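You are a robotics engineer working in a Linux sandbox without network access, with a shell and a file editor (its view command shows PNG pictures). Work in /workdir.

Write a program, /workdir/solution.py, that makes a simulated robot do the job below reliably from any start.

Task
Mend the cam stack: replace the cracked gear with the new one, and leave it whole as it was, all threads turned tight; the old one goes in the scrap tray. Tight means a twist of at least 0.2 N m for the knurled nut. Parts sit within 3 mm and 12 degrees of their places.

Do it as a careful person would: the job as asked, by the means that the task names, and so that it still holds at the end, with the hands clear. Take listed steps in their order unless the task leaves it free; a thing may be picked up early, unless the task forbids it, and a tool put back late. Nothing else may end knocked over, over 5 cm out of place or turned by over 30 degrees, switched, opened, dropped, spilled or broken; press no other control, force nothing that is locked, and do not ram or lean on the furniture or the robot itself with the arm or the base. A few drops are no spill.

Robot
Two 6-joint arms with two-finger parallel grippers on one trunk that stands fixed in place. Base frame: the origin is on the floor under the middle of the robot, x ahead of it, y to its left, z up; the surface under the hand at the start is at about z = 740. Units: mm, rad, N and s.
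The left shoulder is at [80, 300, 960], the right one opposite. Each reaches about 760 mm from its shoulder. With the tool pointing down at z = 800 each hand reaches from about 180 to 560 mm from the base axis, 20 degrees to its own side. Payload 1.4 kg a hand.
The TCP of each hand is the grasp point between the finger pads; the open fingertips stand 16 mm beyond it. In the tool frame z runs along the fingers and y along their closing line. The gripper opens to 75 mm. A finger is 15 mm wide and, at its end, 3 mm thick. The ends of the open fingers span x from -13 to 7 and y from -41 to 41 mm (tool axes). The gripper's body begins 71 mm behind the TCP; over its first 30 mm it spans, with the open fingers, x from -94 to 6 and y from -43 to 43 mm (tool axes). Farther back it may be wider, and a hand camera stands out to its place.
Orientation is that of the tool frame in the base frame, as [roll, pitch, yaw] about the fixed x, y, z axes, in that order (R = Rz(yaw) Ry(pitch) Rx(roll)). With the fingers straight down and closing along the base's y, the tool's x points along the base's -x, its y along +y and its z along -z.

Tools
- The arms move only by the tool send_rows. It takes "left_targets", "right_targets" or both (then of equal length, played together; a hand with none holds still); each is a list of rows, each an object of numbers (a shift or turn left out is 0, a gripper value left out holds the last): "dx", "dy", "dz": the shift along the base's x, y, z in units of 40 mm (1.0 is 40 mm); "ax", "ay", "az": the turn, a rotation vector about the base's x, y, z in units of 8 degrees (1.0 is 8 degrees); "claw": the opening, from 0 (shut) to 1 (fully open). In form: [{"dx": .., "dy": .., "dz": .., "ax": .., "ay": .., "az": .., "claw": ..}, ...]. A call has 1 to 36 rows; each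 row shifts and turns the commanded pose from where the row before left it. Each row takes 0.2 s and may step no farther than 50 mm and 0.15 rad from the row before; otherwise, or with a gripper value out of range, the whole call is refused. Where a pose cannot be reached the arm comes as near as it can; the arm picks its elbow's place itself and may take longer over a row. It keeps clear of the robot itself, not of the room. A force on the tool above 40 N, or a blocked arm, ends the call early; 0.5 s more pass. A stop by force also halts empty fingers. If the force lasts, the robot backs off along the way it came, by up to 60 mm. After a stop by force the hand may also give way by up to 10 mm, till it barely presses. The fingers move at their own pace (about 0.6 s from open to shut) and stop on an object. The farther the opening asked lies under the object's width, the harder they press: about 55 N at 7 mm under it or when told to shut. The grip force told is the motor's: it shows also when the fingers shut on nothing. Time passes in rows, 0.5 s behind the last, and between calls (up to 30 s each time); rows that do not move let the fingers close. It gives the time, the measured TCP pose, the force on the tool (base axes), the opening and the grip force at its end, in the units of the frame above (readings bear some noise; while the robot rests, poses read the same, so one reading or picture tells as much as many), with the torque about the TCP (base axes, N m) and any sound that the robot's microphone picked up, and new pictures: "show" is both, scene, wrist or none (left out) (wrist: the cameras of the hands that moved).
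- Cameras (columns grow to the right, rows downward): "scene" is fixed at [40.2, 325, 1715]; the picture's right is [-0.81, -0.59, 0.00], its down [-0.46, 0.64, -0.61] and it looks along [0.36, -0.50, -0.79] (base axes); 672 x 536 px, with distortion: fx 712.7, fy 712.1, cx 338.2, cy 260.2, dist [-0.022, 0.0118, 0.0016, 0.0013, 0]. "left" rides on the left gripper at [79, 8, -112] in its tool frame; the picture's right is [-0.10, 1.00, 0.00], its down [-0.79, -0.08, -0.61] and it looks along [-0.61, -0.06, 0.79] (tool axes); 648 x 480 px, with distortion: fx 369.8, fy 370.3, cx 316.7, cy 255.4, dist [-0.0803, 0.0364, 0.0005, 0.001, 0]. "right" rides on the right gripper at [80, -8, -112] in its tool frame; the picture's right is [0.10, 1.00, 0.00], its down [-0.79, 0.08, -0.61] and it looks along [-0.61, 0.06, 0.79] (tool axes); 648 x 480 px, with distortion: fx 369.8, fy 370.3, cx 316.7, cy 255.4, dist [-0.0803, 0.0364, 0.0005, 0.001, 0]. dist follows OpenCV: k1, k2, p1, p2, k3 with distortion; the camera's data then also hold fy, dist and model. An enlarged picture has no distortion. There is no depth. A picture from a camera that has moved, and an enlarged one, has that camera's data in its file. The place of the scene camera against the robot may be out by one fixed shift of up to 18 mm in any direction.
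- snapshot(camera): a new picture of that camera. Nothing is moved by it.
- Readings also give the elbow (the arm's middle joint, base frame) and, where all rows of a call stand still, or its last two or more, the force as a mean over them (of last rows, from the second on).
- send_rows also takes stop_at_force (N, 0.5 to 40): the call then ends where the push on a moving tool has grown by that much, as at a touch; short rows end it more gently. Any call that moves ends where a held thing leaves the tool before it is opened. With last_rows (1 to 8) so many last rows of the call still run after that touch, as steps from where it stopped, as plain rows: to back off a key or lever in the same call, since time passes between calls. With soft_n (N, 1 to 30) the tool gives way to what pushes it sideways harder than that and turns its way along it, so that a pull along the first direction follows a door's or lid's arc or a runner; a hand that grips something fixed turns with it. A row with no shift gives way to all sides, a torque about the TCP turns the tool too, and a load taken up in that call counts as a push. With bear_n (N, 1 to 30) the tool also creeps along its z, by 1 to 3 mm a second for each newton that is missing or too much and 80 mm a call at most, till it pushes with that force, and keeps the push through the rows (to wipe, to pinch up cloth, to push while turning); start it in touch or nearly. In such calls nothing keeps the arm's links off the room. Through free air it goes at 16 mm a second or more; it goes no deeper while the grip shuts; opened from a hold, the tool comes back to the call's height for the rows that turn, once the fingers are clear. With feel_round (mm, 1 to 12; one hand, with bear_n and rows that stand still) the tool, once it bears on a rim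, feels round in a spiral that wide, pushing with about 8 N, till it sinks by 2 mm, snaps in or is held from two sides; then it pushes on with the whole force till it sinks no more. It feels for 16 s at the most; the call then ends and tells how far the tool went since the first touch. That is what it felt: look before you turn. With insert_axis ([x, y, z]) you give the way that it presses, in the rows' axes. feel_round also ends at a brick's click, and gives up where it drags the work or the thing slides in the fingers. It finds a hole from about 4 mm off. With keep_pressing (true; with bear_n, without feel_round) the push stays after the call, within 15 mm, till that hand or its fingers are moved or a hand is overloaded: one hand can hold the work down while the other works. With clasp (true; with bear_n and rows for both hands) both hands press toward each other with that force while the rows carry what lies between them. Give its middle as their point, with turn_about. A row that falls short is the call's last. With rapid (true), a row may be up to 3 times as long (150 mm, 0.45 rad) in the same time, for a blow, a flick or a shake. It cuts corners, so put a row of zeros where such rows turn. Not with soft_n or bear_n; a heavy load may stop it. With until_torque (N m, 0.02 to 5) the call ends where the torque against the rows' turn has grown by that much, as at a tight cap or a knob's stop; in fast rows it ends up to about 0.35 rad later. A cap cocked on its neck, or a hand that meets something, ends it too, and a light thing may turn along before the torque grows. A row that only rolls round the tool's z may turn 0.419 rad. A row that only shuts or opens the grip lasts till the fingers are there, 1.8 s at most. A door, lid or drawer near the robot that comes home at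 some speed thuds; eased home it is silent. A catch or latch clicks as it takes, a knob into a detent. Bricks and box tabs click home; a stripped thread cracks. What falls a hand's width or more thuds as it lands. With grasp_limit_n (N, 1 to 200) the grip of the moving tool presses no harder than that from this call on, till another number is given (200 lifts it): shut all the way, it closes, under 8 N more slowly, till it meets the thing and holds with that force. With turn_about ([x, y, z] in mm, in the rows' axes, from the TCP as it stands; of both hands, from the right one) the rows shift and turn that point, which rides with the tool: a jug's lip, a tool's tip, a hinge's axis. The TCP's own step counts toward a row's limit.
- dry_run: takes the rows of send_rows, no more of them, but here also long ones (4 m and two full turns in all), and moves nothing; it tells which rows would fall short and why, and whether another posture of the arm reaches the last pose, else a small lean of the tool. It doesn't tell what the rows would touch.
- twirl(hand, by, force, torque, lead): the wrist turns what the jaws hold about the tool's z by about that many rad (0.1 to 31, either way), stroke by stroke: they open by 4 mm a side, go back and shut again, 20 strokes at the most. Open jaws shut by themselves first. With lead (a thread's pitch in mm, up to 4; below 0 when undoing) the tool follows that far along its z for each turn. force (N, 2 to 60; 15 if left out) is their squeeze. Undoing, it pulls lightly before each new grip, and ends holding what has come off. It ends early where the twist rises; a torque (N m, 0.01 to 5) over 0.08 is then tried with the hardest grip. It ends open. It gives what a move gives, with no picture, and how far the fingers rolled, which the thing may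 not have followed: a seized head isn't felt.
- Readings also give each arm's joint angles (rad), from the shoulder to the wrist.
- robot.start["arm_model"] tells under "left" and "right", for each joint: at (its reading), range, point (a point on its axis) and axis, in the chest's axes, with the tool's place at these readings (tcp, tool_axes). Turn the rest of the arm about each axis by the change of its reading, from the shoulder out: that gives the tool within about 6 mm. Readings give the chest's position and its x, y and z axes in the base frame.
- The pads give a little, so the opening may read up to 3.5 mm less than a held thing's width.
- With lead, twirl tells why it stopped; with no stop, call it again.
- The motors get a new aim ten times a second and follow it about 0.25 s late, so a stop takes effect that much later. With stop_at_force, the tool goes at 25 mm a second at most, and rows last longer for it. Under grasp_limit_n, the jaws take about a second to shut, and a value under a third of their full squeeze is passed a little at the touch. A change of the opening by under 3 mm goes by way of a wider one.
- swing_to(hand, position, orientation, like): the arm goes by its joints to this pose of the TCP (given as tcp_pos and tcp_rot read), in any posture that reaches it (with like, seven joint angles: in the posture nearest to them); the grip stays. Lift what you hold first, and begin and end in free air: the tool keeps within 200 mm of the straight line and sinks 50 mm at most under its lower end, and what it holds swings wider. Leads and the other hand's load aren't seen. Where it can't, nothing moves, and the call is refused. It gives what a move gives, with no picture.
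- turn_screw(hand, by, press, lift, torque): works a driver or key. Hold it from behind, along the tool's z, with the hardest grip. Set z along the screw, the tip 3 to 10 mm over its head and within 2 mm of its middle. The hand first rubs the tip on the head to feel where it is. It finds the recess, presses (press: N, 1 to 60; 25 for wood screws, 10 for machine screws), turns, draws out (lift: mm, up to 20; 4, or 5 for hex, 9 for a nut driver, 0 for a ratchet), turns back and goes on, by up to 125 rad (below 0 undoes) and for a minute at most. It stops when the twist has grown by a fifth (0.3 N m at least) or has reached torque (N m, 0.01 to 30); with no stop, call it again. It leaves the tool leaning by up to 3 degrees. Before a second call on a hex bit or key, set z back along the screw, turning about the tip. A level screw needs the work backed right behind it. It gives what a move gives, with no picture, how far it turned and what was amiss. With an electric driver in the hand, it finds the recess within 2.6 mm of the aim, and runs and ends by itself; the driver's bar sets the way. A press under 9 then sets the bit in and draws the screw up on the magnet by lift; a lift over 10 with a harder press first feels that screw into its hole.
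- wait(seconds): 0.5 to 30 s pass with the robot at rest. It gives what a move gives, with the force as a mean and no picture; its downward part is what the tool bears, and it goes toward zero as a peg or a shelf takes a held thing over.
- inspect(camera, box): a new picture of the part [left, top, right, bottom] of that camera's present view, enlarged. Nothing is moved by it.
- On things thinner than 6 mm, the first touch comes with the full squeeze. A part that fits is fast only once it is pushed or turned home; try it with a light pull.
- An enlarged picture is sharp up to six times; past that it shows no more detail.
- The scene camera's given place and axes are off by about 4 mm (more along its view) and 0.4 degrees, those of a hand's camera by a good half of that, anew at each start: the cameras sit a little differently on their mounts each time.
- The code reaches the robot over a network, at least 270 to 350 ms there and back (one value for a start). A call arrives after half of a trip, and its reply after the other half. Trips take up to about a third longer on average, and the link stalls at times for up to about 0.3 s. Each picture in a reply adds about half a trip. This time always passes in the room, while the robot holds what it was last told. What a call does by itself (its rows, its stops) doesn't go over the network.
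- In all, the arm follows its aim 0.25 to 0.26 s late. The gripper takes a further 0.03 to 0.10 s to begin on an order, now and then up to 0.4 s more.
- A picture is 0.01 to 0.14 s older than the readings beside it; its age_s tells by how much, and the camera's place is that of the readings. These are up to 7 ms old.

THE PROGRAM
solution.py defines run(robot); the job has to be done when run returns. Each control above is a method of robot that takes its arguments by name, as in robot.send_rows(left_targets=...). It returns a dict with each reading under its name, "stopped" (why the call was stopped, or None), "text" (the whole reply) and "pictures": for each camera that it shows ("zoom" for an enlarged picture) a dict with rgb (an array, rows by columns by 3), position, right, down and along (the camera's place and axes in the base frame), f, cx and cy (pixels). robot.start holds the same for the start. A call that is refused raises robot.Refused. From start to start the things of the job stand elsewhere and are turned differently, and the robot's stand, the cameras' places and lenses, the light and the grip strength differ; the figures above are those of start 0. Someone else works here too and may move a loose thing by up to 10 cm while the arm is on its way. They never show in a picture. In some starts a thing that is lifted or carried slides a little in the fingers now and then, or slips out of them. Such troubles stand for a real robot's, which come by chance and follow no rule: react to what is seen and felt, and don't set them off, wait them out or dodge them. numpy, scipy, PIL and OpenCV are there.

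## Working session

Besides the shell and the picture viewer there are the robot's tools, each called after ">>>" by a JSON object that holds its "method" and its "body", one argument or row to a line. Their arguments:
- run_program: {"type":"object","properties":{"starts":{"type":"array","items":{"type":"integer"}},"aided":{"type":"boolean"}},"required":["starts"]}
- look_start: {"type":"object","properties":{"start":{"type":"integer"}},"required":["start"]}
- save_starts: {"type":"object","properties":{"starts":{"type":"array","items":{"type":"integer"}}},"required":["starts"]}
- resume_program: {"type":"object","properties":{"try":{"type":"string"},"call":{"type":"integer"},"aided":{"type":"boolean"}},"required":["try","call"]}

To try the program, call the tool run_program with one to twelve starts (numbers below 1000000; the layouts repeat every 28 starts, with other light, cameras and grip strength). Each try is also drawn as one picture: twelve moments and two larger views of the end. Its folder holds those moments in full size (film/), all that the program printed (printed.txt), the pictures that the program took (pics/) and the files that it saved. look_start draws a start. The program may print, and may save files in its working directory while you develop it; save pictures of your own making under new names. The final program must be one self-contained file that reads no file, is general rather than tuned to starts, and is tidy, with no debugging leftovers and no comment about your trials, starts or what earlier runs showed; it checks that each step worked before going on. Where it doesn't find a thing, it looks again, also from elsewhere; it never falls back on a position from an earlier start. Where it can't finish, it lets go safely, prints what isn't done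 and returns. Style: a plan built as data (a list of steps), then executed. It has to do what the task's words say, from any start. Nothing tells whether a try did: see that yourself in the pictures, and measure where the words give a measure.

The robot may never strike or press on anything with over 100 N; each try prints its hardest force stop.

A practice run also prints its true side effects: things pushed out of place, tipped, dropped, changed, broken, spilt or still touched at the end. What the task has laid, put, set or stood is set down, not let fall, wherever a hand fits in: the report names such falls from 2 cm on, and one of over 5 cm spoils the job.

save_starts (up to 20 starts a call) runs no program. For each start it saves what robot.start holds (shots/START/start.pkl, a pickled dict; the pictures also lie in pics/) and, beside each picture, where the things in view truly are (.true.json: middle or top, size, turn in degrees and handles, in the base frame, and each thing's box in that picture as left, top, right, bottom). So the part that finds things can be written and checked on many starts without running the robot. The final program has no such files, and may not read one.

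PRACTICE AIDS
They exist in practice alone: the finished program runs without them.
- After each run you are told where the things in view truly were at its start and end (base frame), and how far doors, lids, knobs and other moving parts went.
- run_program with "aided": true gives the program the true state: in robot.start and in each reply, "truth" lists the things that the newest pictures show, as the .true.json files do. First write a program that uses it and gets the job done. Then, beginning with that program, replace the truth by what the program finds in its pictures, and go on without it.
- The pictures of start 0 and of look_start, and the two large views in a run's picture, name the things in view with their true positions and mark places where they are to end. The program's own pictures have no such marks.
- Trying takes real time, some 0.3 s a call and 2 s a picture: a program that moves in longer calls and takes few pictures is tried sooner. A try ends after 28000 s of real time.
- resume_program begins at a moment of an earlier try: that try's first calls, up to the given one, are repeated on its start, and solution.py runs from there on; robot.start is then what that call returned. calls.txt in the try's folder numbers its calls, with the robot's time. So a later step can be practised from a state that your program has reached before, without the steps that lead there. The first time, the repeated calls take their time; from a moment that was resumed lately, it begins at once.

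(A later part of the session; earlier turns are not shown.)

>>> {"method": "run_program", "body": {
  "starts": [57,58,60,63,64,65,68,69,73,76,77,78],
  "aided": true
}}

```text
start 57: the program ran to its end; ended at 952 s after 560 calls; force stops 0; side effects: none; picture: runs/022_start57/film.png
truly, at the start (base frame, mm): new gear middle [535.0, -254.0, 748.0], turned -25.0 degrees; pattern cam middle [464.0, -130.0, 795.0], turned -90.0 degrees; pattern cam middle [464.0, -131.0, 805.0], turned -90.0 degrees; pattern cam middle [464.0, -130.0, 815.0], turned -90.0 degrees; pattern cam middle [464.0, -130.0, 825.0], turned -90.0 degrees; pattern cam middle [464.0, -130.0, 835.0], turned -90.0 degrees; pattern cam middle [464.0, -131.0, 845.0], turned -90.0 degrees; pressure plate middle [464.0, -130.0, 854.0], turned -90.0 degrees; knurled nut middle [464.0, -130.0, 865.0], turned -90.0 degrees; cracked gear middle [464.0, -130.0, 782.0], turned -90.0 degrees; scrap top [427.0, 24.0, 744.0], turned -14.0 degrees; top end bell middle [449.0, 250.0, 764.0], turned -90.0 degrees; thick washer middle [419.0, 143.0, 744.0], turned -90.0 degrees; thick washer middle [474.0, 143.0, 744.0], turned -90.0 degrees; thumb nut middle [549.0, 310.0, 747.0], turned -90.0 degrees; thumb nut middle [549.0, 250.0, 747.0], turned -90.0 degrees
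truly, at the end (base frame, mm): new gear middle [464.0, -129.0, 782.0], turned -90.0 degrees; pattern cam middle [464.0, -130.0, 795.0], turned -90.0 degrees; pattern cam middle [464.0, -131.0, 805.0], turned -90.0 degrees; pattern cam middle [464.0, -130.0, 815.0], turned -90.0 degrees; pattern cam middle [464.0, -130.0, 825.0], turned -90.0 degrees; pattern cam middle [464.0, -130.0, 835.0], turned -90.0 degrees; pattern cam middle [464.0, -131.0, 845.0], turned -90.0 degrees; pressure plate middle [464.0, -130.0, 854.0], turned -79.0 degrees; knurled nut middle [464.0, -130.0, 865.0], turned -101.0 degrees; cracked gear middle [431.0, 27.0, 752.0], turned -29.0 degrees; scrap top [427.0, 24.0, 744.0], turned -14.0 degrees; scrap tray middle [427.0, 24.0, 751.0], turned -14.0 degrees; top end bell middle [449.0, 250.0, 764.0], turned -90.0 degrees; thick washer middle [419.0, 143.0, 744.0], turned -90.0 degrees; thumb nut middle [549.0, 310.0, 747.0], turned -90.0 degrees; studded end bell middle [424.0, 565.0, 800.0], turned -90.0 degrees
TIGHT -101 -79 -90 -90 -90 -90 -90 -90 -90 xyz 0,0,865 0,0,854 0,-1,845 0,0,835
STRAIGHT -101 -79 -90 -90 -90 -90 -90 -90 -90 xyz 0,0,865 0,0,854 0,-1,845 0,0,835
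The cam stack is mended.
END t 952 wall 1236

start 58: the program ran to its end; ended at 1085 s after 649 calls; force stops 0; side effects: none; picture: runs/022_start58/film.png
truly, at the start (base frame, mm): new gear middle [569.0, -164.0, 748.0], turned 24.0 degrees; pattern cam middle [464.0, -80.0, 795.0], turned -90.0 degrees; pattern cam middle [464.0, -81.0, 805.0], turned -90.0 degrees; pattern cam middle [464.0, -80.0, 815.0], turned -90.0 degrees; pattern cam middle [464.0, -80.0, 825.0], turned -90.0 degrees; pattern cam middle [464.0, -80.0, 835.0], turned -90.0 degrees; pattern cam middle [464.0, -81.0, 845.0], turned -90.0 degrees; pressure plate middle [464.0, -80.0, 854.0], turned -90.0 degrees; knurled nut middle [464.0, -80.0, 865.0], turned -90.0 degrees; cracked gear middle [464.0, -80.0, 782.0], turned -90.0 degrees; scrap top [514.0, 73.0, 744.0], turned -97.0 degrees; top end bell middle [449.0, 300.0, 764.0], turned -90.0 degrees; thick washer middle [419.0, 193.0, 744.0], turned -90.0 degrees; thick washer middle [474.0, 193.0, 744.0], turned -90.0 degrees; thumb nut middle [549.0, 300.0, 747.0], turned -90.0 degrees; brush cartridge middle [549.0, 240.0, 750.0], turned -90.0 degrees
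truly, at the end (base frame, mm): new gear middle [464.0, -80.0, 782.0], turned -91.0 degrees; pattern cam middle [464.0, -80.0, 795.0], turned -90.0 degrees; pattern cam middle [464.0, -81.0, 805.0], turned -91.0 degrees; pattern cam middle [464.0, -80.0, 815.0], turned -90.0 degrees; pattern cam middle [464.0, -80.0, 825.0], turned -90.0 degrees; pattern cam middle [464.0, -80.0, 835.0], turned -96.0 degrees; pattern cam middle [464.0, -81.0, 845.0], turned -96.0 degrees; pressure plate middle [464.0, -80.0, 854.0], turned -128.0 degrees; knurled nut middle [464.0, -80.0, 864.0], turned -12.0 degrees; cracked gear middle [516.0, 73.0, 752.0], turned -89.0 degrees; scrap top [514.0, 73.0, 744.0], turned -97.0 degrees; top end bell middle [449.0, 300.0, 764.0], turned -90.0 degrees; thick washer middle [419.0, 193.0, 744.0], turned -90.0 degrees; scrap tray middle [514.0, 73.0, 751.0], turned -97.0 degrees; thick washer middle [474.0, 193.0, 744.0], turned -90.0 degrees; thumb nut middle [549.0, 360.0, 747.0], turned -90.0 degrees
set cam 2 aside: the fingers came to the wrong height on the blue cam
TIGHT -12 -137 -108 -100 -94 -92 -92 -91 -91 xyz 0,0,864 0,0,854 0,-1,845 0,0,835
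TIGHT -12 -128 -96 -96 -90 -90 -91 -90 -91 xyz 0,0,864 0,0,854 0,-1,845 0,0,835
STRAIGHT -12 -128 -96 -96 -90 -90 -91 -90 -91 xyz 0,0,864 0,0,854 0,-1,845 0,0,835
The cam stack is mended.
END t 1085 wall 1615

start 60: the program ran to its end; ended at 965 s after 583 calls; force stops 0; side effects: none; picture: runs/022_start60/film.png
truly, at the start (base frame, mm): new gear middle [402.0, 39.0, 748.0], turned 121.0 degrees; pattern cam middle [464.0, -80.0, 795.0], turned -90.0 degrees; pattern cam middle [464.0, -81.0, 805.0], turned -90.0 degrees; pattern cam middle [464.0, -80.0, 815.0], turned -90.0 degrees; pattern cam middle [464.0, -80.0, 825.0], turned -90.0 degrees; pattern cam middle [464.0, -80.0, 835.0], turned -90.0 degrees; pattern cam middle [464.0, -81.0, 845.0], turned -90.0 degrees; pressure plate middle [464.0, -80.0, 854.0], turned -90.0 degrees; knurled nut middle [464.0, -80.0, 865.0], turned -90.0 degrees; cracked gear middle [464.0, -80.0, 782.0], turned -90.0 degrees; scrap top [577.0, 101.0, 744.0], turned -83.0 degrees; thick washer middle [419.0, 193.0, 744.0], turned -90.0 degrees; thick washer middle [474.0, 193.0, 744.0], turned -90.0 degrees; top end bell middle [449.0, 300.0, 764.0], turned -90.0 degrees; brush cartridge middle [549.0, 185.0, 750.0], turned -90.0 degrees; brush cartridge middle [549.0, 240.0, 750.0], turned -90.0 degrees
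truly, at the end (base frame, mm): new gear middle [464.0, -80.0, 782.0], turned -90.0 degrees; pattern cam middle [464.0, -81.0, 795.0], turned -90.0 degrees; pattern cam middle [464.0, -82.0, 805.0], turned -90.0 degrees; pattern cam middle [464.0, -80.0, 815.0], turned -90.0 degrees; pattern cam middle [464.0, -80.0, 825.0], turned -90.0 degrees; pattern cam middle [464.0, -80.0, 835.0], turned -90.0 degrees; pattern cam middle [464.0, -81.0, 845.0], turned -90.0 degrees; pressure plate middle [464.0, -80.0, 854.0], turned -82.0 degrees; knurled nut middle [464.0, -80.0, 865.0], turned -120.0 degrees; cracked gear middle [583.0, 102.0, 752.0], turned -56.0 degrees; scrap top [577.0, 101.0, 744.0], turned -83.0 degrees; top end bell middle [449.0, 300.0, 764.0], turned -90.0 degrees; thick washer middle [419.0, 193.0, 744.0], turned -90.0 degrees; thick washer middle [474.0, 193.0, 744.0], turned -90.0 degrees; thumb nut middle [549.0, 360.0, 747.0], turned -90.0 degrees; thumb nut middle [549.0, 300.0, 747.0], turned -90.0 degrees
TIGHT -120 -82 -90 -90 -90 -90 -90 -90 -90 xyz 0,0,865 0,0,854 0,-1,845 0,0,835
STRAIGHT -120 -82 -90 -90 -90 -90 -90 -90 -90 xyz 0,0,865 0,0,854 0,-1,845 0,0,835
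The cam stack is mended.
END t 965 wall 1268

start 63: the program ran to its end; ended at 921 s after 546 calls; force stops 0; side effects: none; picture: runs/022_start63/film.png
truly, at the start (base frame, mm): new gear middle [343.0, -22.0, 748.0], turned -28.0 degrees; pattern cam middle [464.0, -80.0, 795.0], turned -90.0 degrees; pattern cam middle [464.0, -81.0, 805.0], turned -90.0 degrees; pattern cam middle [464.0, -80.0, 815.0], turned -90.0 degrees; pattern cam middle [464.0, -80.0, 825.0], turned -90.0 degrees; pattern cam middle [464.0, -80.0, 835.0], turned -90.0 degrees; pattern cam middle [464.0, -81.0, 845.0], turned -90.0 degrees; pressure plate middle [464.0, -80.0, 854.0], turned -90.0 degrees; knurled nut middle [464.0, -80.0, 865.0], turned -90.0 degrees; cracked gear middle [464.0, -80.0, 782.0], turned -90.0 degrees; scrap top [611.0, 47.0, 744.0], turned -60.0 degrees; top end bell middle [449.0, 300.0, 764.0], turned -90.0 degrees; thick washer middle [419.0, 193.0, 744.0], turned -90.0 degrees; thick washer middle [474.0, 193.0, 744.0], turned -90.0 degrees; thumb nut middle [549.0, 300.0, 747.0], turned -90.0 degrees; brush cartridge middle [549.0, 240.0, 750.0], turned -90.0 degrees
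truly, at the end (base frame, mm): new gear middle [464.0, -80.0, 782.0], turned -90.0 degrees; pattern cam middle [465.0, -80.0, 795.0], turned -90.0 degrees; pattern cam middle [464.0, -82.0, 805.0], turned -90.0 degrees; pattern cam middle [465.0, -80.0, 815.0], turned -90.0 degrees; pattern cam middle [464.0, -80.0, 825.0], turned -90.0 degrees; pattern cam middle [464.0, -80.0, 835.0], turned -90.0 degrees; pattern cam middle [464.0, -81.0, 845.0], turned -90.0 degrees; pressure plate middle [464.0, -80.0, 854.0], turned -83.0 degrees; knurled nut middle [464.0, -80.0, 865.0], turned -108.0 degrees; cracked gear middle [613.0, 50.0, 752.0], turned -72.0 degrees; scrap top [611.0, 47.0, 744.0], turned -60.0 degrees; top end bell middle [449.0, 300.0, 764.0], turned -90.0 degrees; thick washer middle [419.0, 193.0, 744.0], turned -90.0 degrees; thick washer middle [474.0, 193.0, 744.0], turned -90.0 degrees; thumb nut middle [549.0, 360.0, 747.0], turned -90.0 degrees; thumb nut middle [549.0, 300.0, 747.0], turned -90.0 degrees
set the pressure plate aside: the fingers came to the wrong height on the pressure plate
TIGHT -108 -83 -90 -90 -90 -90 -90 -90 -90 xyz 0,0,865 0,0,854 0,-1,845 0,0,835
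STRAIGHT -108 -83 -90 -90 -90 -90 -90 -90 -90 xyz 0,0,865 0,0,854 0,-1,845 0,0,835
The cam stack is mended.
END t 921 wall 1216

start 64: the program ran to its end; ended at 1061 s after 641 calls; force stops 0; side effects: none; picture: runs/022_start64/film.png
truly, at the start (base frame, mm): new gear middle [420.0, 129.0, 748.0], turned 112.0 degrees; pattern cam middle [464.0, -80.0, 795.0], turned -90.0 degrees; pattern cam middle [464.0, -81.0, 805.0], turned -90.0 degrees; pattern cam middle [464.0, -80.0, 815.0], turned -90.0 degrees; pattern cam middle [464.0, -80.0, 825.0], turned -90.0 degrees; pattern cam middle [464.0, -80.0, 835.0], turned -90.0 degrees; pattern cam middle [464.0, -81.0, 845.0], turned -90.0 degrees; pressure plate middle [464.0, -80.0, 854.0], turned -90.0 degrees; knurled nut middle [464.0, -80.0, 865.0], turned -90.0 degrees; cracked gear middle [464.0, -80.0, 782.0], turned -90.0 degrees; scrap top [568.0, 81.0, 744.0], turned -98.0 degrees; top end bell middle [449.0, 300.0, 764.0], turned -90.0 degrees; thick washer middle [419.0, 193.0, 744.0], turned -90.0 degrees; thick washer middle [474.0, 193.0, 744.0], turned -90.0 degrees; thumb nut middle [549.0, 300.0, 747.0], turned -90.0 degrees; brush cartridge middle [549.0, 240.0, 750.0], turned -90.0 degrees
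truly, at the end (base frame, mm): new gear middle [464.0, -80.0, 782.0], turned -90.0 degrees; pattern cam middle [464.0, -80.0, 795.0], turned -90.0 degrees; pattern cam middle [464.0, -82.0, 805.0], turned -91.0 degrees; pattern cam middle [464.0, -81.0, 815.0], turned -90.0 degrees; pattern cam middle [464.0, -80.0, 825.0], turned -90.0 degrees; pattern cam middle [464.0, -80.0, 835.0], turned -90.0 degrees; pattern cam middle [464.0, -81.0, 845.0], turned -90.0 degrees; pressure plate middle [464.0, -80.0, 854.0], turned -85.0 degrees; knurled nut middle [464.0, -80.0, 865.0], turned -117.0 degrees; cracked gear middle [571.0, 80.0, 752.0], turned -74.0 degrees; scrap top [568.0, 81.0, 744.0], turned -98.0 degrees; top end bell middle [449.0, 300.0, 764.0], turned -90.0 degrees; thick washer middle [419.0, 193.0, 744.0], turned -90.0 degrees; thick washer middle [474.0, 193.0, 744.0], turned -90.0 degrees; thumb nut middle [549.0, 360.0, 747.0], turned -90.0 degrees; thumb nut middle [549.0, 300.0, 747.0], turned -90.0 degrees
set cam 4 aside: the fingers came to the wrong height on the green cam
set cam 3 aside: the fingers came to the wrong height on the yellow cam
put the nut on: the knurled nut slipped from the fingers
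TIGHT -117 -85 -90 -90 -90 -90 -91 -90 -90 xyz 0,0,865 0,0,854 0,-1,845 0,0,835
STRAIGHT -117 -85 -90 -90 -90 -90 -91 -90 -90 xyz 0,0,865 0,0,854 0,-1,845 0,0,835
The cam stack is mended.
END t 1060 wall 1400

start 65: the program ran to its end; ended at 939 s after 542 calls; force stops 0; side effects: none; picture: runs/022_start65/film.png
truly, at the start (base frame, mm): new gear middle [354.0, -99.0, 748.0], turned -135.0 degrees; pattern cam middle [464.0, -80.0, 795.0], turned -90.0 degrees; pattern cam middle [464.0, -81.0, 805.0], turned -90.0 degrees; pattern cam middle [464.0, -80.0, 815.0], turned -90.0 degrees; pattern cam middle [464.0, -80.0, 825.0], turned -90.0 degrees; pattern cam middle [464.0, -80.0, 835.0], turned -90.0 degrees; pattern cam middle [464.0, -81.0, 845.0], turned -90.0 degrees; pressure plate middle [464.0, -80.0, 854.0], turned -90.0 degrees; knurled nut middle [464.0, -80.0, 865.0], turned -90.0 degrees; cracked gear middle [464.0, -80.0, 782.0], turned -90.0 degrees; scrap top [537.0, 78.0, 744.0], turned 179.0 degrees; top end bell middle [449.0, 300.0, 764.0], turned -90.0 degrees; thick washer middle [419.0, 193.0, 744.0], turned -90.0 degrees; thick washer middle [474.0, 193.0, 744.0], turned -90.0 degrees; thumb nut middle [549.0, 300.0, 747.0], turned -90.0 degrees; brush cartridge middle [549.0, 240.0, 750.0], turned -90.0 degrees
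truly, at the end (base frame, mm): new gear middle [464.0, -80.0, 782.0], turned -90.0 degrees; pattern cam middle [464.0, -80.0, 795.0], turned -90.0 degrees; pattern cam middle [464.0, -82.0, 805.0], turned -90.0 degrees; pattern cam middle [464.0, -80.0, 815.0], turned -90.0 degrees; pattern cam middle [464.0, -79.0, 825.0], turned -90.0 degrees; pattern cam middle [464.0, -79.0, 835.0], turned -90.0 degrees; pattern cam middle [464.0, -81.0, 845.0], turned -90.0 degrees; pressure plate middle [464.0, -80.0, 854.0], turned -75.0 degrees; knurled nut middle [464.0, -80.0, 865.0], turned -109.0 degrees; cracked gear middle [541.0, 78.0, 752.0], turned -58.0 degrees; scrap top [537.0, 78.0, 744.0], turned 179.0 degrees; top end bell middle [449.0, 300.0, 764.0], turned -90.0 degrees; thick washer middle [419.0, 193.0, 744.0], turned -90.0 degrees; thick washer middle [474.0, 193.0, 744.0], turned -90.0 degrees; scrap tray middle [537.0, 78.0, 751.0], turned 179.0 degrees; thumb nut middle [549.0, 360.0, 747.0], turned -90.0 degrees
TIGHT -109 -75 -90 -90 -90 -90 -90 -90 -90 xyz 0,0,865 0,0,854 0,-1,845 0,1,835
STRAIGHT -109 -75 -90 -90 -90 -90 -90 -90 -90 xyz 0,0,865 0,0,854 0,-1,845 0,1,835
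The cam stack is mended.
END t 938 wall 1253

start 68: the program ran to its end; ended at 951 s after 566 calls; force stops 0; side effects: none; picture: runs/022_start68/film.png
truly, at the start (base frame, mm): new gear middle [318.0, -33.0, 748.0], turned -77.0 degrees; pattern cam middle [464.0, -80.0, 795.0], turned -90.0 degrees; pattern cam middle [464.0, -81.0, 805.0], turned -90.0 degrees; pattern cam middle [464.0, -80.0, 815.0], turned -90.0 degrees; pattern cam middle [464.0, -80.0, 825.0], turned -90.0 degrees; pattern cam middle [464.0, -80.0, 835.0], turned -90.0 degrees; pattern cam middle [464.0, -81.0, 845.0], turned -90.0 degrees; pressure plate middle [464.0, -80.0, 854.0], turned -90.0 degrees; knurled nut middle [464.0, -80.0, 865.0], turned -90.0 degrees; cracked gear middle [464.0, -80.0, 782.0], turned -90.0 degrees; scrap top [391.0, 101.0, 744.0], turned -24.0 degrees; top end bell middle [449.0, 300.0, 764.0], turned -90.0 degrees; thick washer middle [419.0, 193.0, 744.0], turned -90.0 degrees; scrap tray middle [391.0, 101.0, 751.0], turned -24.0 degrees; thick washer middle [474.0, 193.0, 744.0], turned -90.0 degrees; brush cartridge middle [549.0, 240.0, 750.0], turned -90.0 degrees
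truly, at the end (base frame, mm): new gear middle [464.0, -80.0, 782.0], turned -90.0 degrees; pattern cam middle [464.0, -80.0, 795.0], turned -90.0 degrees; pattern cam middle [464.0, -81.0, 805.0], turned -90.0 degrees; pattern cam middle [464.0, -79.0, 815.0], turned -90.0 degrees; pattern cam middle [464.0, -79.0, 825.0], turned -90.0 degrees; pattern cam middle [464.0, -79.0, 835.0], turned -90.0 degrees; pattern cam middle [464.0, -80.0, 845.0], turned -90.0 degrees; pressure plate middle [464.0, -80.0, 854.0], turned -84.0 degrees; knurled nut middle [464.0, -80.0, 865.0], turned -107.0 degrees; cracked gear middle [395.0, 102.0, 752.0], turned -45.0 degrees; scrap top [391.0, 101.0, 744.0], turned -24.0 degrees; top end bell middle [449.0, 300.0, 764.0], turned -90.0 degrees; scrap tray middle [391.0, 101.0, 751.0], turned -24.0 degrees; thick washer middle [419.0, 193.0, 744.0], turned -90.0 degrees; thick washer middle [474.0, 193.0, 744.0], turned -90.0 degrees; thumb nut middle [549.0, 360.0, 747.0], turned -90.0 degrees
TIGHT -107 -84 -90 -90 -90 -90 -90 -90 -90 xyz 0,0,865 0,0,854 0,0,845 0,1,835
STRAIGHT -107 -84 -90 -90 -90 -90 -90 -90 -90 xyz 0,0,865 0,0,854 0,0,845 0,1,835
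The cam stack is mended.
END t 951 wall 1235

start 69: the program ran to its end; ended at 1011 s after 589 calls; force stops 0; side effects: none; picture: runs/022_start69/film.png
truly, at the start (base frame, mm): new gear middle [353.0, 92.0, 748.0], turned 90.0 degrees; pattern cam middle [464.0, -80.0, 795.0], turned -90.0 degrees; pattern cam middle [464.0, -81.0, 805.0], turned -90.0 degrees; pattern cam middle [464.0, -80.0, 815.0], turned -90.0 degrees; pattern cam middle [464.0, -80.0, 825.0], turned -90.0 degrees; pattern cam middle [464.0, -80.0, 835.0], turned -90.0 degrees; pattern cam middle [464.0, -81.0, 845.0], turned -90.0 degrees; pressure plate middle [464.0, -80.0, 854.0], turned -90.0 degrees; knurled nut middle [464.0, -80.0, 865.0], turned -90.0 degrees; cracked gear middle [464.0, -80.0, 782.0], turned -90.0 degrees; scrap top [589.0, 2.0, 744.0], turned -65.0 degrees; top end bell middle [449.0, 300.0, 764.0], turned -90.0 degrees; thick washer middle [419.0, 193.0, 744.0], turned -90.0 degrees; thick washer middle [474.0, 193.0, 744.0], turned -90.0 degrees; thumb nut middle [549.0, 300.0, 747.0], turned -90.0 degrees; brush cartridge middle [549.0, 240.0, 750.0], turned -90.0 degrees
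truly, at the end (base frame, mm): new gear middle [464.0, -80.0, 782.0], turned -91.0 degrees; pattern cam middle [464.0, -81.0, 795.0], turned -90.0 degrees; pattern cam middle [464.0, -81.0, 805.0], turned -90.0 degrees; pattern cam middle [464.0, -80.0, 815.0], turned -90.0 degrees; pattern cam middle [464.0, -80.0, 825.0], turned -90.0 degrees; pattern cam middle [464.0, -79.0, 835.0], turned -90.0 degrees; pattern cam middle [464.0, -81.0, 845.0], turned -90.0 degrees; pressure plate middle [464.0, -80.0, 854.0], turned -86.0 degrees; knurled nut middle [464.0, -80.0, 865.0], turned -110.0 degrees; cracked gear middle [592.0, 1.0, 752.0], turned -88.0 degrees; scrap top [589.0, 2.0, 744.0], turned -65.0 degrees; top end bell middle [449.0, 300.0, 764.0], turned -90.0 degrees; thick washer middle [419.0, 193.0, 744.0], turned -90.0 degrees; thick washer middle [474.0, 193.0, 744.0], turned -90.0 degrees; scrap tray middle [589.0, 2.0, 751.0], turned -65.0 degrees; thumb nut middle [549.0, 360.0, 747.0], turned -90.0 degrees
TIGHT -110 -86 -90 -90 -90 -90 -90 -90 -91 xyz 0,0,865 0,0,854 0,-1,845 0,1,835
STRAIGHT -110 -86 -90 -90 -90 -90 -90 -90 -91 xyz 0,0,865 0,0,854 0,-1,845 0,1,835
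The cam stack is mended.
END t 1011 wall 1310

start 73: the program ran to its end; ended at 1014 s after 613 calls; force stops 0; side effects: none; picture: runs/022_start73/film.png
truly, at the start (base frame, mm): new gear middle [541.0, -148.0, 748.0], turned 40.0 degrees; pattern cam middle [464.0, -80.0, 795.0], turned -90.0 degrees; pattern cam middle [464.0, -81.0, 805.0], turned -90.0 degrees; pattern cam middle [464.0, -80.0, 815.0], turned -90.0 degrees; pattern cam middle [464.0, -80.0, 825.0], turned -90.0 degrees; pattern cam middle [464.0, -80.0, 835.0], turned -90.0 degrees; pattern cam middle [464.0, -81.0, 845.0], turned -90.0 degrees; pressure plate middle [464.0, -80.0, 854.0], turned -90.0 degrees; knurled nut middle [464.0, -80.0, 865.0], turned -90.0 degrees; cracked gear middle [464.0, -80.0, 782.0], turned -90.0 degrees; scrap top [479.0, 96.0, 744.0], turned -173.0 degrees; top end bell middle [449.0, 300.0, 764.0], turned -90.0 degrees; thick washer middle [419.0, 193.0, 744.0], turned -90.0 degrees; thick washer middle [474.0, 193.0, 744.0], turned -90.0 degrees; thumb nut middle [549.0, 300.0, 747.0], turned -90.0 degrees; brush cartridge middle [549.0, 240.0, 750.0], turned -90.0 degrees
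truly, at the end (base frame, mm): new gear middle [464.0, -80.0, 782.0], turned -90.0 degrees; pattern cam middle [464.0, -80.0, 795.0], turned -90.0 degrees; pattern cam middle [464.0, -82.0, 805.0], turned -90.0 degrees; pattern cam middle [464.0, -80.0, 815.0], turned -90.0 degrees; pattern cam middle [464.0, -80.0, 825.0], turned -90.0 degrees; pattern cam middle [464.0, -80.0, 835.0], turned -90.0 degrees; pattern cam middle [464.0, -81.0, 845.0], turned -90.0 degrees; pressure plate middle [464.0, -80.0, 854.0], turned -87.0 degrees; knurled nut middle [464.0, -80.0, 865.0], turned -66.0 degrees; cracked gear middle [481.0, 95.0, 752.0], turned -90.0 degrees; scrap top [479.0, 96.0, 744.0], turned -173.0 degrees; top end bell middle [449.0, 300.0, 764.0], turned -90.0 degrees; thick washer middle [419.0, 193.0, 744.0], turned -90.0 degrees; scrap tray middle [479.0, 96.0, 751.0], turned -173.0 degrees; thick washer middle [474.0, 193.0, 744.0], turned -90.0 degrees; thumb nut middle [549.0, 360.0, 747.0], turned -90.0 degrees
set cam 2 aside: the fingers came to the wrong height on the blue cam
TIGHT -66 -87 -90 -90 -90 -90 -90 -90 -90 xyz 0,0,865 0,0,854 0,-1,845 0,0,835
STRAIGHT -66 -87 -90 -90 -90 -90 -90 -90 -90 xyz 0,0,865 0,0,854 0,-1,845 0,0,835
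The cam stack is mended.
END t 1014 wall 1325

start 76: the program ran to its end; ended at 1010 s after 575 calls; force stops 0; side effects: none; picture: runs/022_start76/film.png
truly, at the start (base frame, mm): new gear middle [432.0, 106.0, 748.0], turned -1.0 degrees; pattern cam middle [464.0, -80.0, 795.0], turned -90.0 degrees; pattern cam middle [464.0, -81.0, 805.0], turned -90.0 degrees; pattern cam middle [464.0, -80.0, 815.0], turned -90.0 degrees; pattern cam middle [464.0, -80.0, 825.0], turned -90.0 degrees; pattern cam middle [464.0, -80.0, 835.0], turned -90.0 degrees; pattern cam middle [464.0, -81.0, 845.0], turned -90.0 degrees; pressure plate middle [464.0, -80.0, 854.0], turned -90.0 degrees; knurled nut middle [464.0, -80.0, 865.0], turned -90.0 degrees; cracked gear middle [464.0, -80.0, 782.0], turned -90.0 degrees; scrap top [348.0, -114.0, 744.0], turned -88.0 degrees; scrap tray middle [348.0, -114.0, 751.0], turned -88.0 degrees; top end bell middle [449.0, 300.0, 764.0], turned -90.0 degrees; thick washer middle [419.0, 193.0, 744.0], turned -90.0 degrees; thick washer middle [474.0, 193.0, 744.0], turned -90.0 degrees; thumb nut middle [549.0, 300.0, 747.0], turned -90.0 degrees
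truly, at the end (base frame, mm): new gear middle [464.0, -80.0, 782.0], turned -91.0 degrees; pattern cam middle [464.0, -81.0, 795.0], turned -90.0 degrees; pattern cam middle [464.0, -82.0, 805.0], turned -90.0 degrees; pattern cam middle [464.0, -80.0, 815.0], turned -90.0 degrees; pattern cam middle [464.0, -80.0, 825.0], turned -90.0 degrees; pattern cam middle [464.0, -80.0, 835.0], turned -91.0 degrees; pattern cam middle [464.0, -81.0, 845.0], turned -90.0 degrees; pressure plate middle [464.0, -80.0, 854.0], turned -82.0 degrees; knurled nut middle [464.0, -80.0, 865.0], turned -113.0 degrees; cracked gear middle [342.0, -111.0, 752.0], turned -88.0 degrees; scrap top [348.0, -114.0, 744.0], turned -88.0 degrees; scrap tray middle [348.0, -114.0, 751.0], turned -88.0 degrees; top end bell middle [449.0, 300.0, 764.0], turned -90.0 degrees; thick washer middle [419.0, 193.0, 744.0], turned -90.0 degrees; thick washer middle [474.0, 193.0, 744.0], turned -90.0 degrees; thumb nut middle [549.0, 360.0, 747.0], turned -90.0 degrees
TIGHT -113 -82 -90 -91 -90 -90 -90 -90 -91 xyz 0,0,865 0,0,854 0,-1,845 0,0,835
STRAIGHT -113 -82 -90 -91 -90 -90 -90 -90 -91 xyz 0,0,865 0,0,854 0,-1,845 0,0,835
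The cam stack is mended.
END t 1010 wall 1278

start 77: the program ran to its end; ended at 447 s after 260 calls; force stops 0; side effects: none; picture: runs/022_start77/film.png
truly, at the start (base frame, mm): new gear middle [449.0, 26.0, 748.0], turned -45.0 degrees; pattern cam middle [464.0, -80.0, 795.0], turned -90.0 degrees; pattern cam middle [464.0, -81.0, 805.0], turned -90.0 degrees; pattern cam middle [464.0, -80.0, 815.0], turned -90.0 degrees; pattern cam middle [464.0, -80.0, 825.0], turned -90.0 degrees; pattern cam middle [464.0, -80.0, 835.0], turned -90.0 degrees; pattern cam middle [464.0, -81.0, 845.0], turned -90.0 degrees; pressure plate middle [464.0, -80.0, 854.0], turned -90.0 degrees; knurled nut middle [464.0, -80.0, 865.0], turned -90.0 degrees; cracked gear middle [464.0, -80.0, 782.0], turned -90.0 degrees; scrap top [570.0, 69.0, 744.0], turned -88.0 degrees; top end bell middle [449.0, 300.0, 764.0], turned -90.0 degrees; thick washer middle [419.0, 193.0, 744.0], turned -90.0 degrees; thick washer middle [474.0, 193.0, 744.0], turned -90.0 degrees; thumb nut middle [549.0, 300.0, 747.0], turned -90.0 degrees; brush cartridge middle [549.0, 240.0, 750.0], turned -90.0 degrees
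truly, at the end (base frame, mm): new gear middle [449.0, 26.0, 748.0], turned -45.0 degrees; pattern cam middle [464.0, -80.0, 795.0], turned -89.0 degrees; pattern cam middle [464.0, -82.0, 805.0], turned -89.0 degrees; pattern cam middle [464.0, -80.0, 815.0], turned -89.0 degrees; pattern cam middle [464.0, -80.0, 852.0], turned 174.0 degrees; pattern cam middle [395.0, -257.0, 745.0], turned -93.0 degrees; pattern cam middle [345.0, -175.0, 745.0], turned -92.0 degrees; pressure plate middle [446.0, -189.0, 744.0], turned -78.0 degrees; knurled nut middle [394.0, -190.0, 747.0], turned 170.0 degrees; cracked gear middle [464.0, -80.0, 782.0], turned -89.0 degrees; scrap top [570.0, 69.0, 744.0], turned -88.0 degrees; top end bell middle [449.0, 300.0, 764.0], turned -90.0 degrees; thick washer middle [419.0, 193.0, 744.0], turned -90.0 degrees; thick washer middle [474.0, 193.0, 744.0], turned -90.0 degrees; thumb nut middle [549.0, 360.0, 747.0], turned -90.0 degrees; thumb nut middle [549.0, 300.0, 747.0], turned -90.0 degrees
set cam 4 aside: the red cam is nowhere to be seen
set cam 4 aside: the red cam is nowhere to be seen
set cam 4 aside: the red cam is nowhere to be seen
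set cam 4 aside: the red cam is nowhere to be seen
set cam 4 aside: the red cam is nowhere to be seen
Not done: set cam 4 aside; set cam 3 aside; set cam 2 aside; set cam 1 aside; scrap the cracked gear; fit the new gear; fit cam 1; fit cam 2; fit cam 3; fit cam 4; fit cam 5; fit cam 6; fit the pressure plate; put the nut on; tighten the nut; straighten the cams; clear the hand
END t 447 wall 627

start 78: the program ran to its end; ended at 541 s after 313 calls; force stops 0; side effects: none; picture: runs/022_start78/film.png
truly, at the start (base frame, mm): new gear middle [599.0, -154.0, 748.0], turned 32.0 degrees; pattern cam middle [464.0, -180.0, 795.0], turned -90.0 degrees; pattern cam middle [464.0, -181.0, 805.0], turned -90.0 degrees; pattern cam middle [464.0, -180.0, 815.0], turned -90.0 degrees; pattern cam middle [464.0, -180.0, 825.0], turned -90.0 degrees; pattern cam middle [464.0, -180.0, 835.0], turned -90.0 degrees; pattern cam middle [464.0, -181.0, 845.0], turned -90.0 degrees; pressure plate middle [464.0, -180.0, 854.0], turned -90.0 degrees; knurled nut middle [464.0, -180.0, 865.0], turned -90.0 degrees; cracked gear middle [464.0, -180.0, 782.0], turned -90.0 degrees; scrap top [502.0, -13.0, 744.0], turned 57.0 degrees; top end bell middle [449.0, 200.0, 764.0], turned -90.0 degrees; thick washer middle [419.0, 93.0, 744.0], turned -90.0 degrees; studded end bell middle [424.0, 515.0, 800.0], turned -90.0 degrees; thumb nut middle [549.0, 260.0, 747.0], turned -90.0 degrees; thumb nut middle [549.0, 200.0, 747.0], turned -90.0 degrees
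truly, at the end (base frame, mm): new gear middle [599.0, -149.0, 748.0], turned 40.0 degrees; pattern cam middle [396.0, -408.0, 745.0], turned -89.0 degrees; pattern cam middle [345.0, -206.0, 745.0], turned -90.0 degrees; pattern cam middle [465.0, -358.0, 745.0], turned -92.0 degrees; pattern cam middle [327.0, -357.0, 745.0], turned -91.0 degrees; pattern cam middle [463.0, -290.0, 745.0], turned -91.0 degrees; pattern cam middle [343.0, -274.0, 745.0], turned -88.0 degrees; pressure plate middle [395.0, -339.0, 744.0], turned -80.0 degrees; knurled nut middle [394.0, -289.0, 747.0], turned -169.0 degrees; cracked gear middle [503.0, -13.0, 752.0], turned -104.0 degrees; scrap top [502.0, -13.0, 744.0], turned 57.0 degrees; top end bell middle [449.0, 200.0, 764.0], turned -90.0 degrees; studded end bell middle [424.0, 515.0, 800.0], turned -90.0 degrees; scrap tray middle [502.0, -13.0, 751.0], turned 57.0 degrees; thumb nut middle [549.0, 260.0, 747.0], turned -90.0 degrees; belt pulley middle [574.0, 330.0, 748.0], turned -90.0 degrees
set cam 4 aside: the fingers came to the wrong height on the green cam
fit the new gear: the fingers came to the wrong height on the new gear
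fit the new gear: the fingers came to the wrong height on the new gear
fit the new gear: the fingers missed the new gear
fit the new gear: the fingers came to the wrong height on the new gear
fit the new gear: the fingers missed the new gear
Not done: fit the new gear; fit cam 1; fit cam 2; fit cam 3; fit cam 4; fit cam 5; fit cam 6; fit the pressure plate; put the nut on; tighten the nut; straighten the cams; clear the hand
END t 541 wall 714
```

```bash
cd /workdir && cat runs/022_start77/out.txt | tail -80; ls runs/022_start77 | head -100
```

```text
       learn base y [ 0.  -0.  -0.3] [-0.2 -0.6] n 97 share 0.83 tip moved [0. 0. 0.] 
     wide red cam [ 90.6 113.4 750. ] [  0.   0. -12.] 0.19
  216 t379 send n9   -> tip [ 10.6  86.7 928.7] h 13.4 lean 21.2 lead [-0.6  3.   1.3] gap 67.8 F [-1. -1. -1.] Mz 0.00 
  217 t381 send n2   -> tip [ 11.2  91.4 930.9] h 13.6 lean 22.0 lead [-1.7  1.7  2.3] gap 67.8 F [1. 1. 1.] Mz -0.04 
  218 look
       weak base 15 0.62
     wide red cam [ 84.1 112.7 750. ] [  0.   0. 132.] 0.20
  219 t384 send n5   -> tip [-97.8  92.5 925.8] h 15.3 lean 10.1 lead [-2.4 -2.2  3.9] gap 67.8 F [2. 1. 0.] Mz 0.02 
  220 t385 send n2   -> tip [-100.8   88.8  930.4] h 15.0 lean 9.5 lead [-0.8 -0.   4.9] gap 67.8 F [-0. -1.  0.] Mz 0.02 
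  221 look
       learn base y [-0.1  0.1  0.7] [ 0.6 -0. ] n 119 share 0.87 tip moved [-0.3 -0.  -0.2] 
     wide red cam [ 97.8 116.3 750. ] [   0.    0. -168.] 0.19
  222 t388 send n5   -> tip [-198.8   87.8  927.4] h 15.1 lean 9.5 lead [-1.4  2.2  2.6] gap 67.8 F [3. 3. 1.] Mz -0.01 
  223 t389 send n2   -> tip [-200.4   90.6  930. ] h 14.9 lean 9.9 lead [-0.6  2.1  0.2] gap 67.8 F [-1. -1. -0.] Mz 0.01 
  224 look
       learn base y [ 0.9  1.4 -0.6] [-0.4  0.2] n 72 share 0.84 tip moved [ 0.1 -0.8 -0.3] 
     wide red cam [ 71.8 183.8 750. ] [  0.   0. -84.] 0.16
  225 t394 send n11   -> tip [  10.2 -188.9  927.7] h -15.0 lean 10.5 lead [0.  0.6 2.7] gap 67.8 F [-1.  0. -1.] Mz 0.01 
  226 t395 send n2   -> tip [  10.2 -189.6  930.5] h -15.0 lean 10.1 lead [-0.1  0.1  2.3] gap 67.8 F [-2.  0.  0.] Mz -0.01 
  227 look
       learn base y [-0.8 -0.4 -0.5] [-0.1  0. ] n 29 share 0.59 tip moved [0.3 0.2 0.3] 
     wide red cam [ 247.8 -243.8  750. ] [  0.   0. -12.] 0.07
  228 t398 send n5   -> tip [ -98.9 -194.8  926.2] h -15.1 lean 9.9 lead [-1.4  3.8  3.4] gap 67.8 F [ 2. -0.  0.] Mz 0.05 
  229 t399 send n2   -> tip [-101.7 -189.9  930.2] h -15.1 lean 9.6 lead [1.  3.2 4.7] gap 67.8 F [-0. -0. -2.] Mz -0.01 
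  230 look
       learn base y [-0.7 -1.3  0.7] [-0.3 -0.1] n 116 share 0.86 tip moved [0.  0.4 0. ] 
     wide red cam [-116.5  -94.9  750. ] [0. 0. 0.] 0.10
  231 t403 send n5   -> tip [-196.5 -191.   926.9] h -15.2 lean 9.8 lead [-3.7  0.8  3. ] gap 67.8 F [ 2. -1.  0.] Mz 0.03 
  232 t404 send n2   -> tip [-200.5 -189.6  930.4] h -14.6 lean 10.3 lead [-2.8  0.5  2.9] gap 67.8 F [ 1. -0.  0.] Mz 0.02 
  233 look
       learn base y [-0.3 -1.2  0.4] [-0.3 -0.5] n 123 share 0.87 tip moved [0.1 0.4 0.2] 
     wide red cam [-117.9  -94.6  750. ] [0. 0. 0.] 0.08
set cam 4 aside: the red cam is nowhere to be seen
  234 t406 send n2 claw 68  -> tip [-200.4 -189.   930.5] h -14.5 lean 10.1 lead [-2.8  0.4  3. ] gap 67.8 F [ 2.  0. -0.] Mz 0.02 
  235 t409 send n9   -> tip [ -0.5   0.9 898.9] h -34.8 lean 10.0 lead [ 0.9 -1.4  1.3] gap 67.8 F [ 4.  1. -0.] Mz -0.02 
  236 t410 send n2   -> tip [  0.2   0.1 900.3] h -35.1 lean 10.1 lead [ 0.7 -1.6  1.1] gap 67.8 F [-1. -1. -1.] Mz 0.02 
  237 look
       learn base y [ 0.5  0.1 -0.1] [-0.1 -0.5] n 95 share 0.82 tip moved [-0.3 -0.  -0.2] 
     red cam climb spot 0.01  NONE at [  0.   0. 830.] [0. 0. 0.]
  238 look
       learn base y [ 0.1 -0.  -0.1] [-0.  -0.2] n 103 share 0.86 tip moved [-0.  0.  0.] 
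     wide red cam [ 85.4 113.4 750. ] [  0.   0. 132.] 0.17
  239 t415 send n9   -> tip [ 12.2  88.8 929.9] h 13.3 lean 21.8 lead [-1.7  0.7  0.3] gap 67.8 F [6. 4. 2.] Mz -0.01 
  240 t416 send n2   -> tip [  9.1  89.6 928.8] h 13.6 lean 21.4 lead [-2.2  0.1  5.2] gap 67.8 F [2. 1. 0.] Mz -0.01 
  241 look
       weak base 19 0.70
     wide red cam [ 94.2 112.2 750. ] [0. 0. 0.] 0.20
  242 t420 send n5   -> tip [-98.   92.2 924.9] h 15.3 lean 10.1 lead [-2.  -1.9  5. ] gap 67.8 F [2. 2. 1.] Mz -0.02 
  243 t421 send n2   -> tip [-100.5   89.   929.4] h 15.0 lean 9.6 lead [-0.7 -0.1  7.1] gap 67.8 F [ 1.  0. -1.] Mz 0.00 
  244 look
       learn base y [-0.2  0.1  0.4] [ 0.7 -0. ] n 123 share 0.88 tip moved [-0.2 -0.1 -0.1] 
     wide red cam [ 97.7 117.2 750. ] [   0.    0. -168.] 0.19
  245 t424 send n5   -> tip [-200.1   92.6  927.8] h 15.2 lean 9.5 lead [ 0.  -2.6  2.1] gap 67.8 F [ 1.  2. -0.] Mz 0.01 
  246 t425 send n2   -> tip [-199.8   89.6  929.9] h 14.9 lean 9.9 lead [-0.6 -2.8  2.3] gap 67.8 F [2. 2. 1.] Mz 0.01 
  247 look
       learn base y [-2.3  0.2  3.7] [ 2.7 -1. ] n 71 share 0.82 tip moved [-0.2 -0.1 -0.2] 
     wide red cam [ 74.5 183.2 750. ] [  0.   0. -84.] 0.15
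  248 t430 send n11   -> tip [  10.7 -188.6  929.1] h -15.2 lean 10.3 lead [-0.4 -0.1  1.4] gap 67.8 F [-0. -0.  0.] Mz 0.01 
  249 t431 send n2   -> tip [  10.6 -189.4  929.4] h -15.0 lean 9.8 lead [-1.  -0.7  2. ] gap 67.8 F [-2.  0. -0.] Mz 0.00 
  250 look
       learn base y [-0.7 -0.5 -0.5] [ 0. -0.] n 29 share 0.58 tip moved [0.3 0.3 0.4] 
     wide red cam [ 247.7 -244.3  750. ] [  0.   0. -12.] 0.07
  251 t434 send n5   -> tip [ -97.3 -192.4  926. ] h -15.0 lean 9.8 lead [-3.   0.9  3.5] gap 67.8 F [ 1.  0. -1.] Mz 0.00 
  252 t435 send n2   -> tip [ -99.3 -189.2  930. ] h -15.0 lean 10.1 lead [-3.6  0.2  4.3] gap 67.8 F [ 0. -0.  1.] Mz 0.04 
  253 look
       learn base y [-1.  -1.2  0.5] [-0.4 -0.1] n 120 share 0.87 tip moved [0.2 0.4 0.1] 
     wide red cam [-116.3  -94.7  750. ] [  0.   0. -36.] 0.09
  254 t438 send n5   -> tip [-194.9 -190.1  929.6] h -14.8 lean 10.2 lead [-5.2 -0.   0.4] gap 67.8 F [ 1. -0.  0.] Mz 0.01 
  255 t440 send n2   -> tip [-201.5 -190.1  929.2] h -15.1 lean 9.8 lead [-3.7  0.1  1.1] gap 67.8 F [ 0. -1. -1.] Mz 0.04 
  256 look
       learn base y [-0.4 -2.   0.5] [-0.4 -0.1] n 118 share 0.85 tip moved [-0.1  0.7  0.1] 
     wide red cam [-118.   -93.7  750. ] [0. 0. 0.] 0.07
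set cam 4 aside: the red cam is nowhere to be seen
  257 t442 send n2 claw 68  -> tip [-201.8 -189.6  929.1] h -14.9 lean 9.6 lead [-3.5  0.4  1.2] gap 67.8 F [ 1. -0.  1.] Mz 0.04 
=== 25 clear the hand  call 257 t 442 wall 624
  258 t444 send n6   -> tip [-148.5  -62.7  927.6] h 0.0 lean 9.9 lead [-1.1  2.   2.5] gap 67.8 F [-2. -0.  0.] Mz 0.06 
  259 t446 send n2 claw 75  -> tip [-148.6  -62.8  927. ] h 0.2 lean 9.8 lead [-1.2  2.3  3.1] gap 74.8 F [-1. -1.  1.] Mz 0.02 
  260 t447 send n2   -> tip [-151.   -60.9  930.6] h -0.3 lean 9.8 lead [-0.8  2.6  5.6] gap 74.8 F [ 0. -0. -1.] Mz 0.04 
Not done: set cam 4 aside; set cam 3 aside; set cam 2 aside; set cam 1 aside; scrap the cracked gear; fit the new gear; fit cam 1; fit cam 2; fit cam 3; fit cam 4; fit cam 5; fit cam 6; fit the pressure plate; put the nut on; tighten the nut; straighten the cams; clear the hand
END t 447 wall 627
calls.txt
film
film.png
i0000.png
i0002.png
i0005.png
i0008.png
i0011.png
i0014.png
i0015.png
i0018.png
i0019.png
i0022.png
i0026.png
i0031.png
i0035.png
i0039.png
i0044.png
i0048.png
i0054.png
i0058.png
i0063.png
i0069.png
i0077.png
i0084.png
i0088.png
i0093.png
i0097.png
i0104.png
i0108.png
i0112.png
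i0116.png
i0122.png
i0125.png
i0128.png
i0132.png
i0139.png
i0142.png
i0145.png
i0146.png
i0149.png
i0152.png
i0155.png
i0158.png
i0161.png
i0164.png
i0168.png
i0169.png
i0172.png
i0175.png
i0178.png
i0181.png
i0184.png
i0187.png
i0191.png
i0192.png
i0195.png
i0198.png
i0201.png
i0204.png
i0207.png
i0210.png
i0214.png
i0215.png
i0218.png
i0221.png
i0224.png
i0227.png
i0230.png
i0233.png
i0237.png
i0238.png
i0241.png
i0244.png
i0247.png
i0250.png
i0253.png
i0256.png
log.pkl
out.txt
pics
printed.txt
solution.py
state.txt
```

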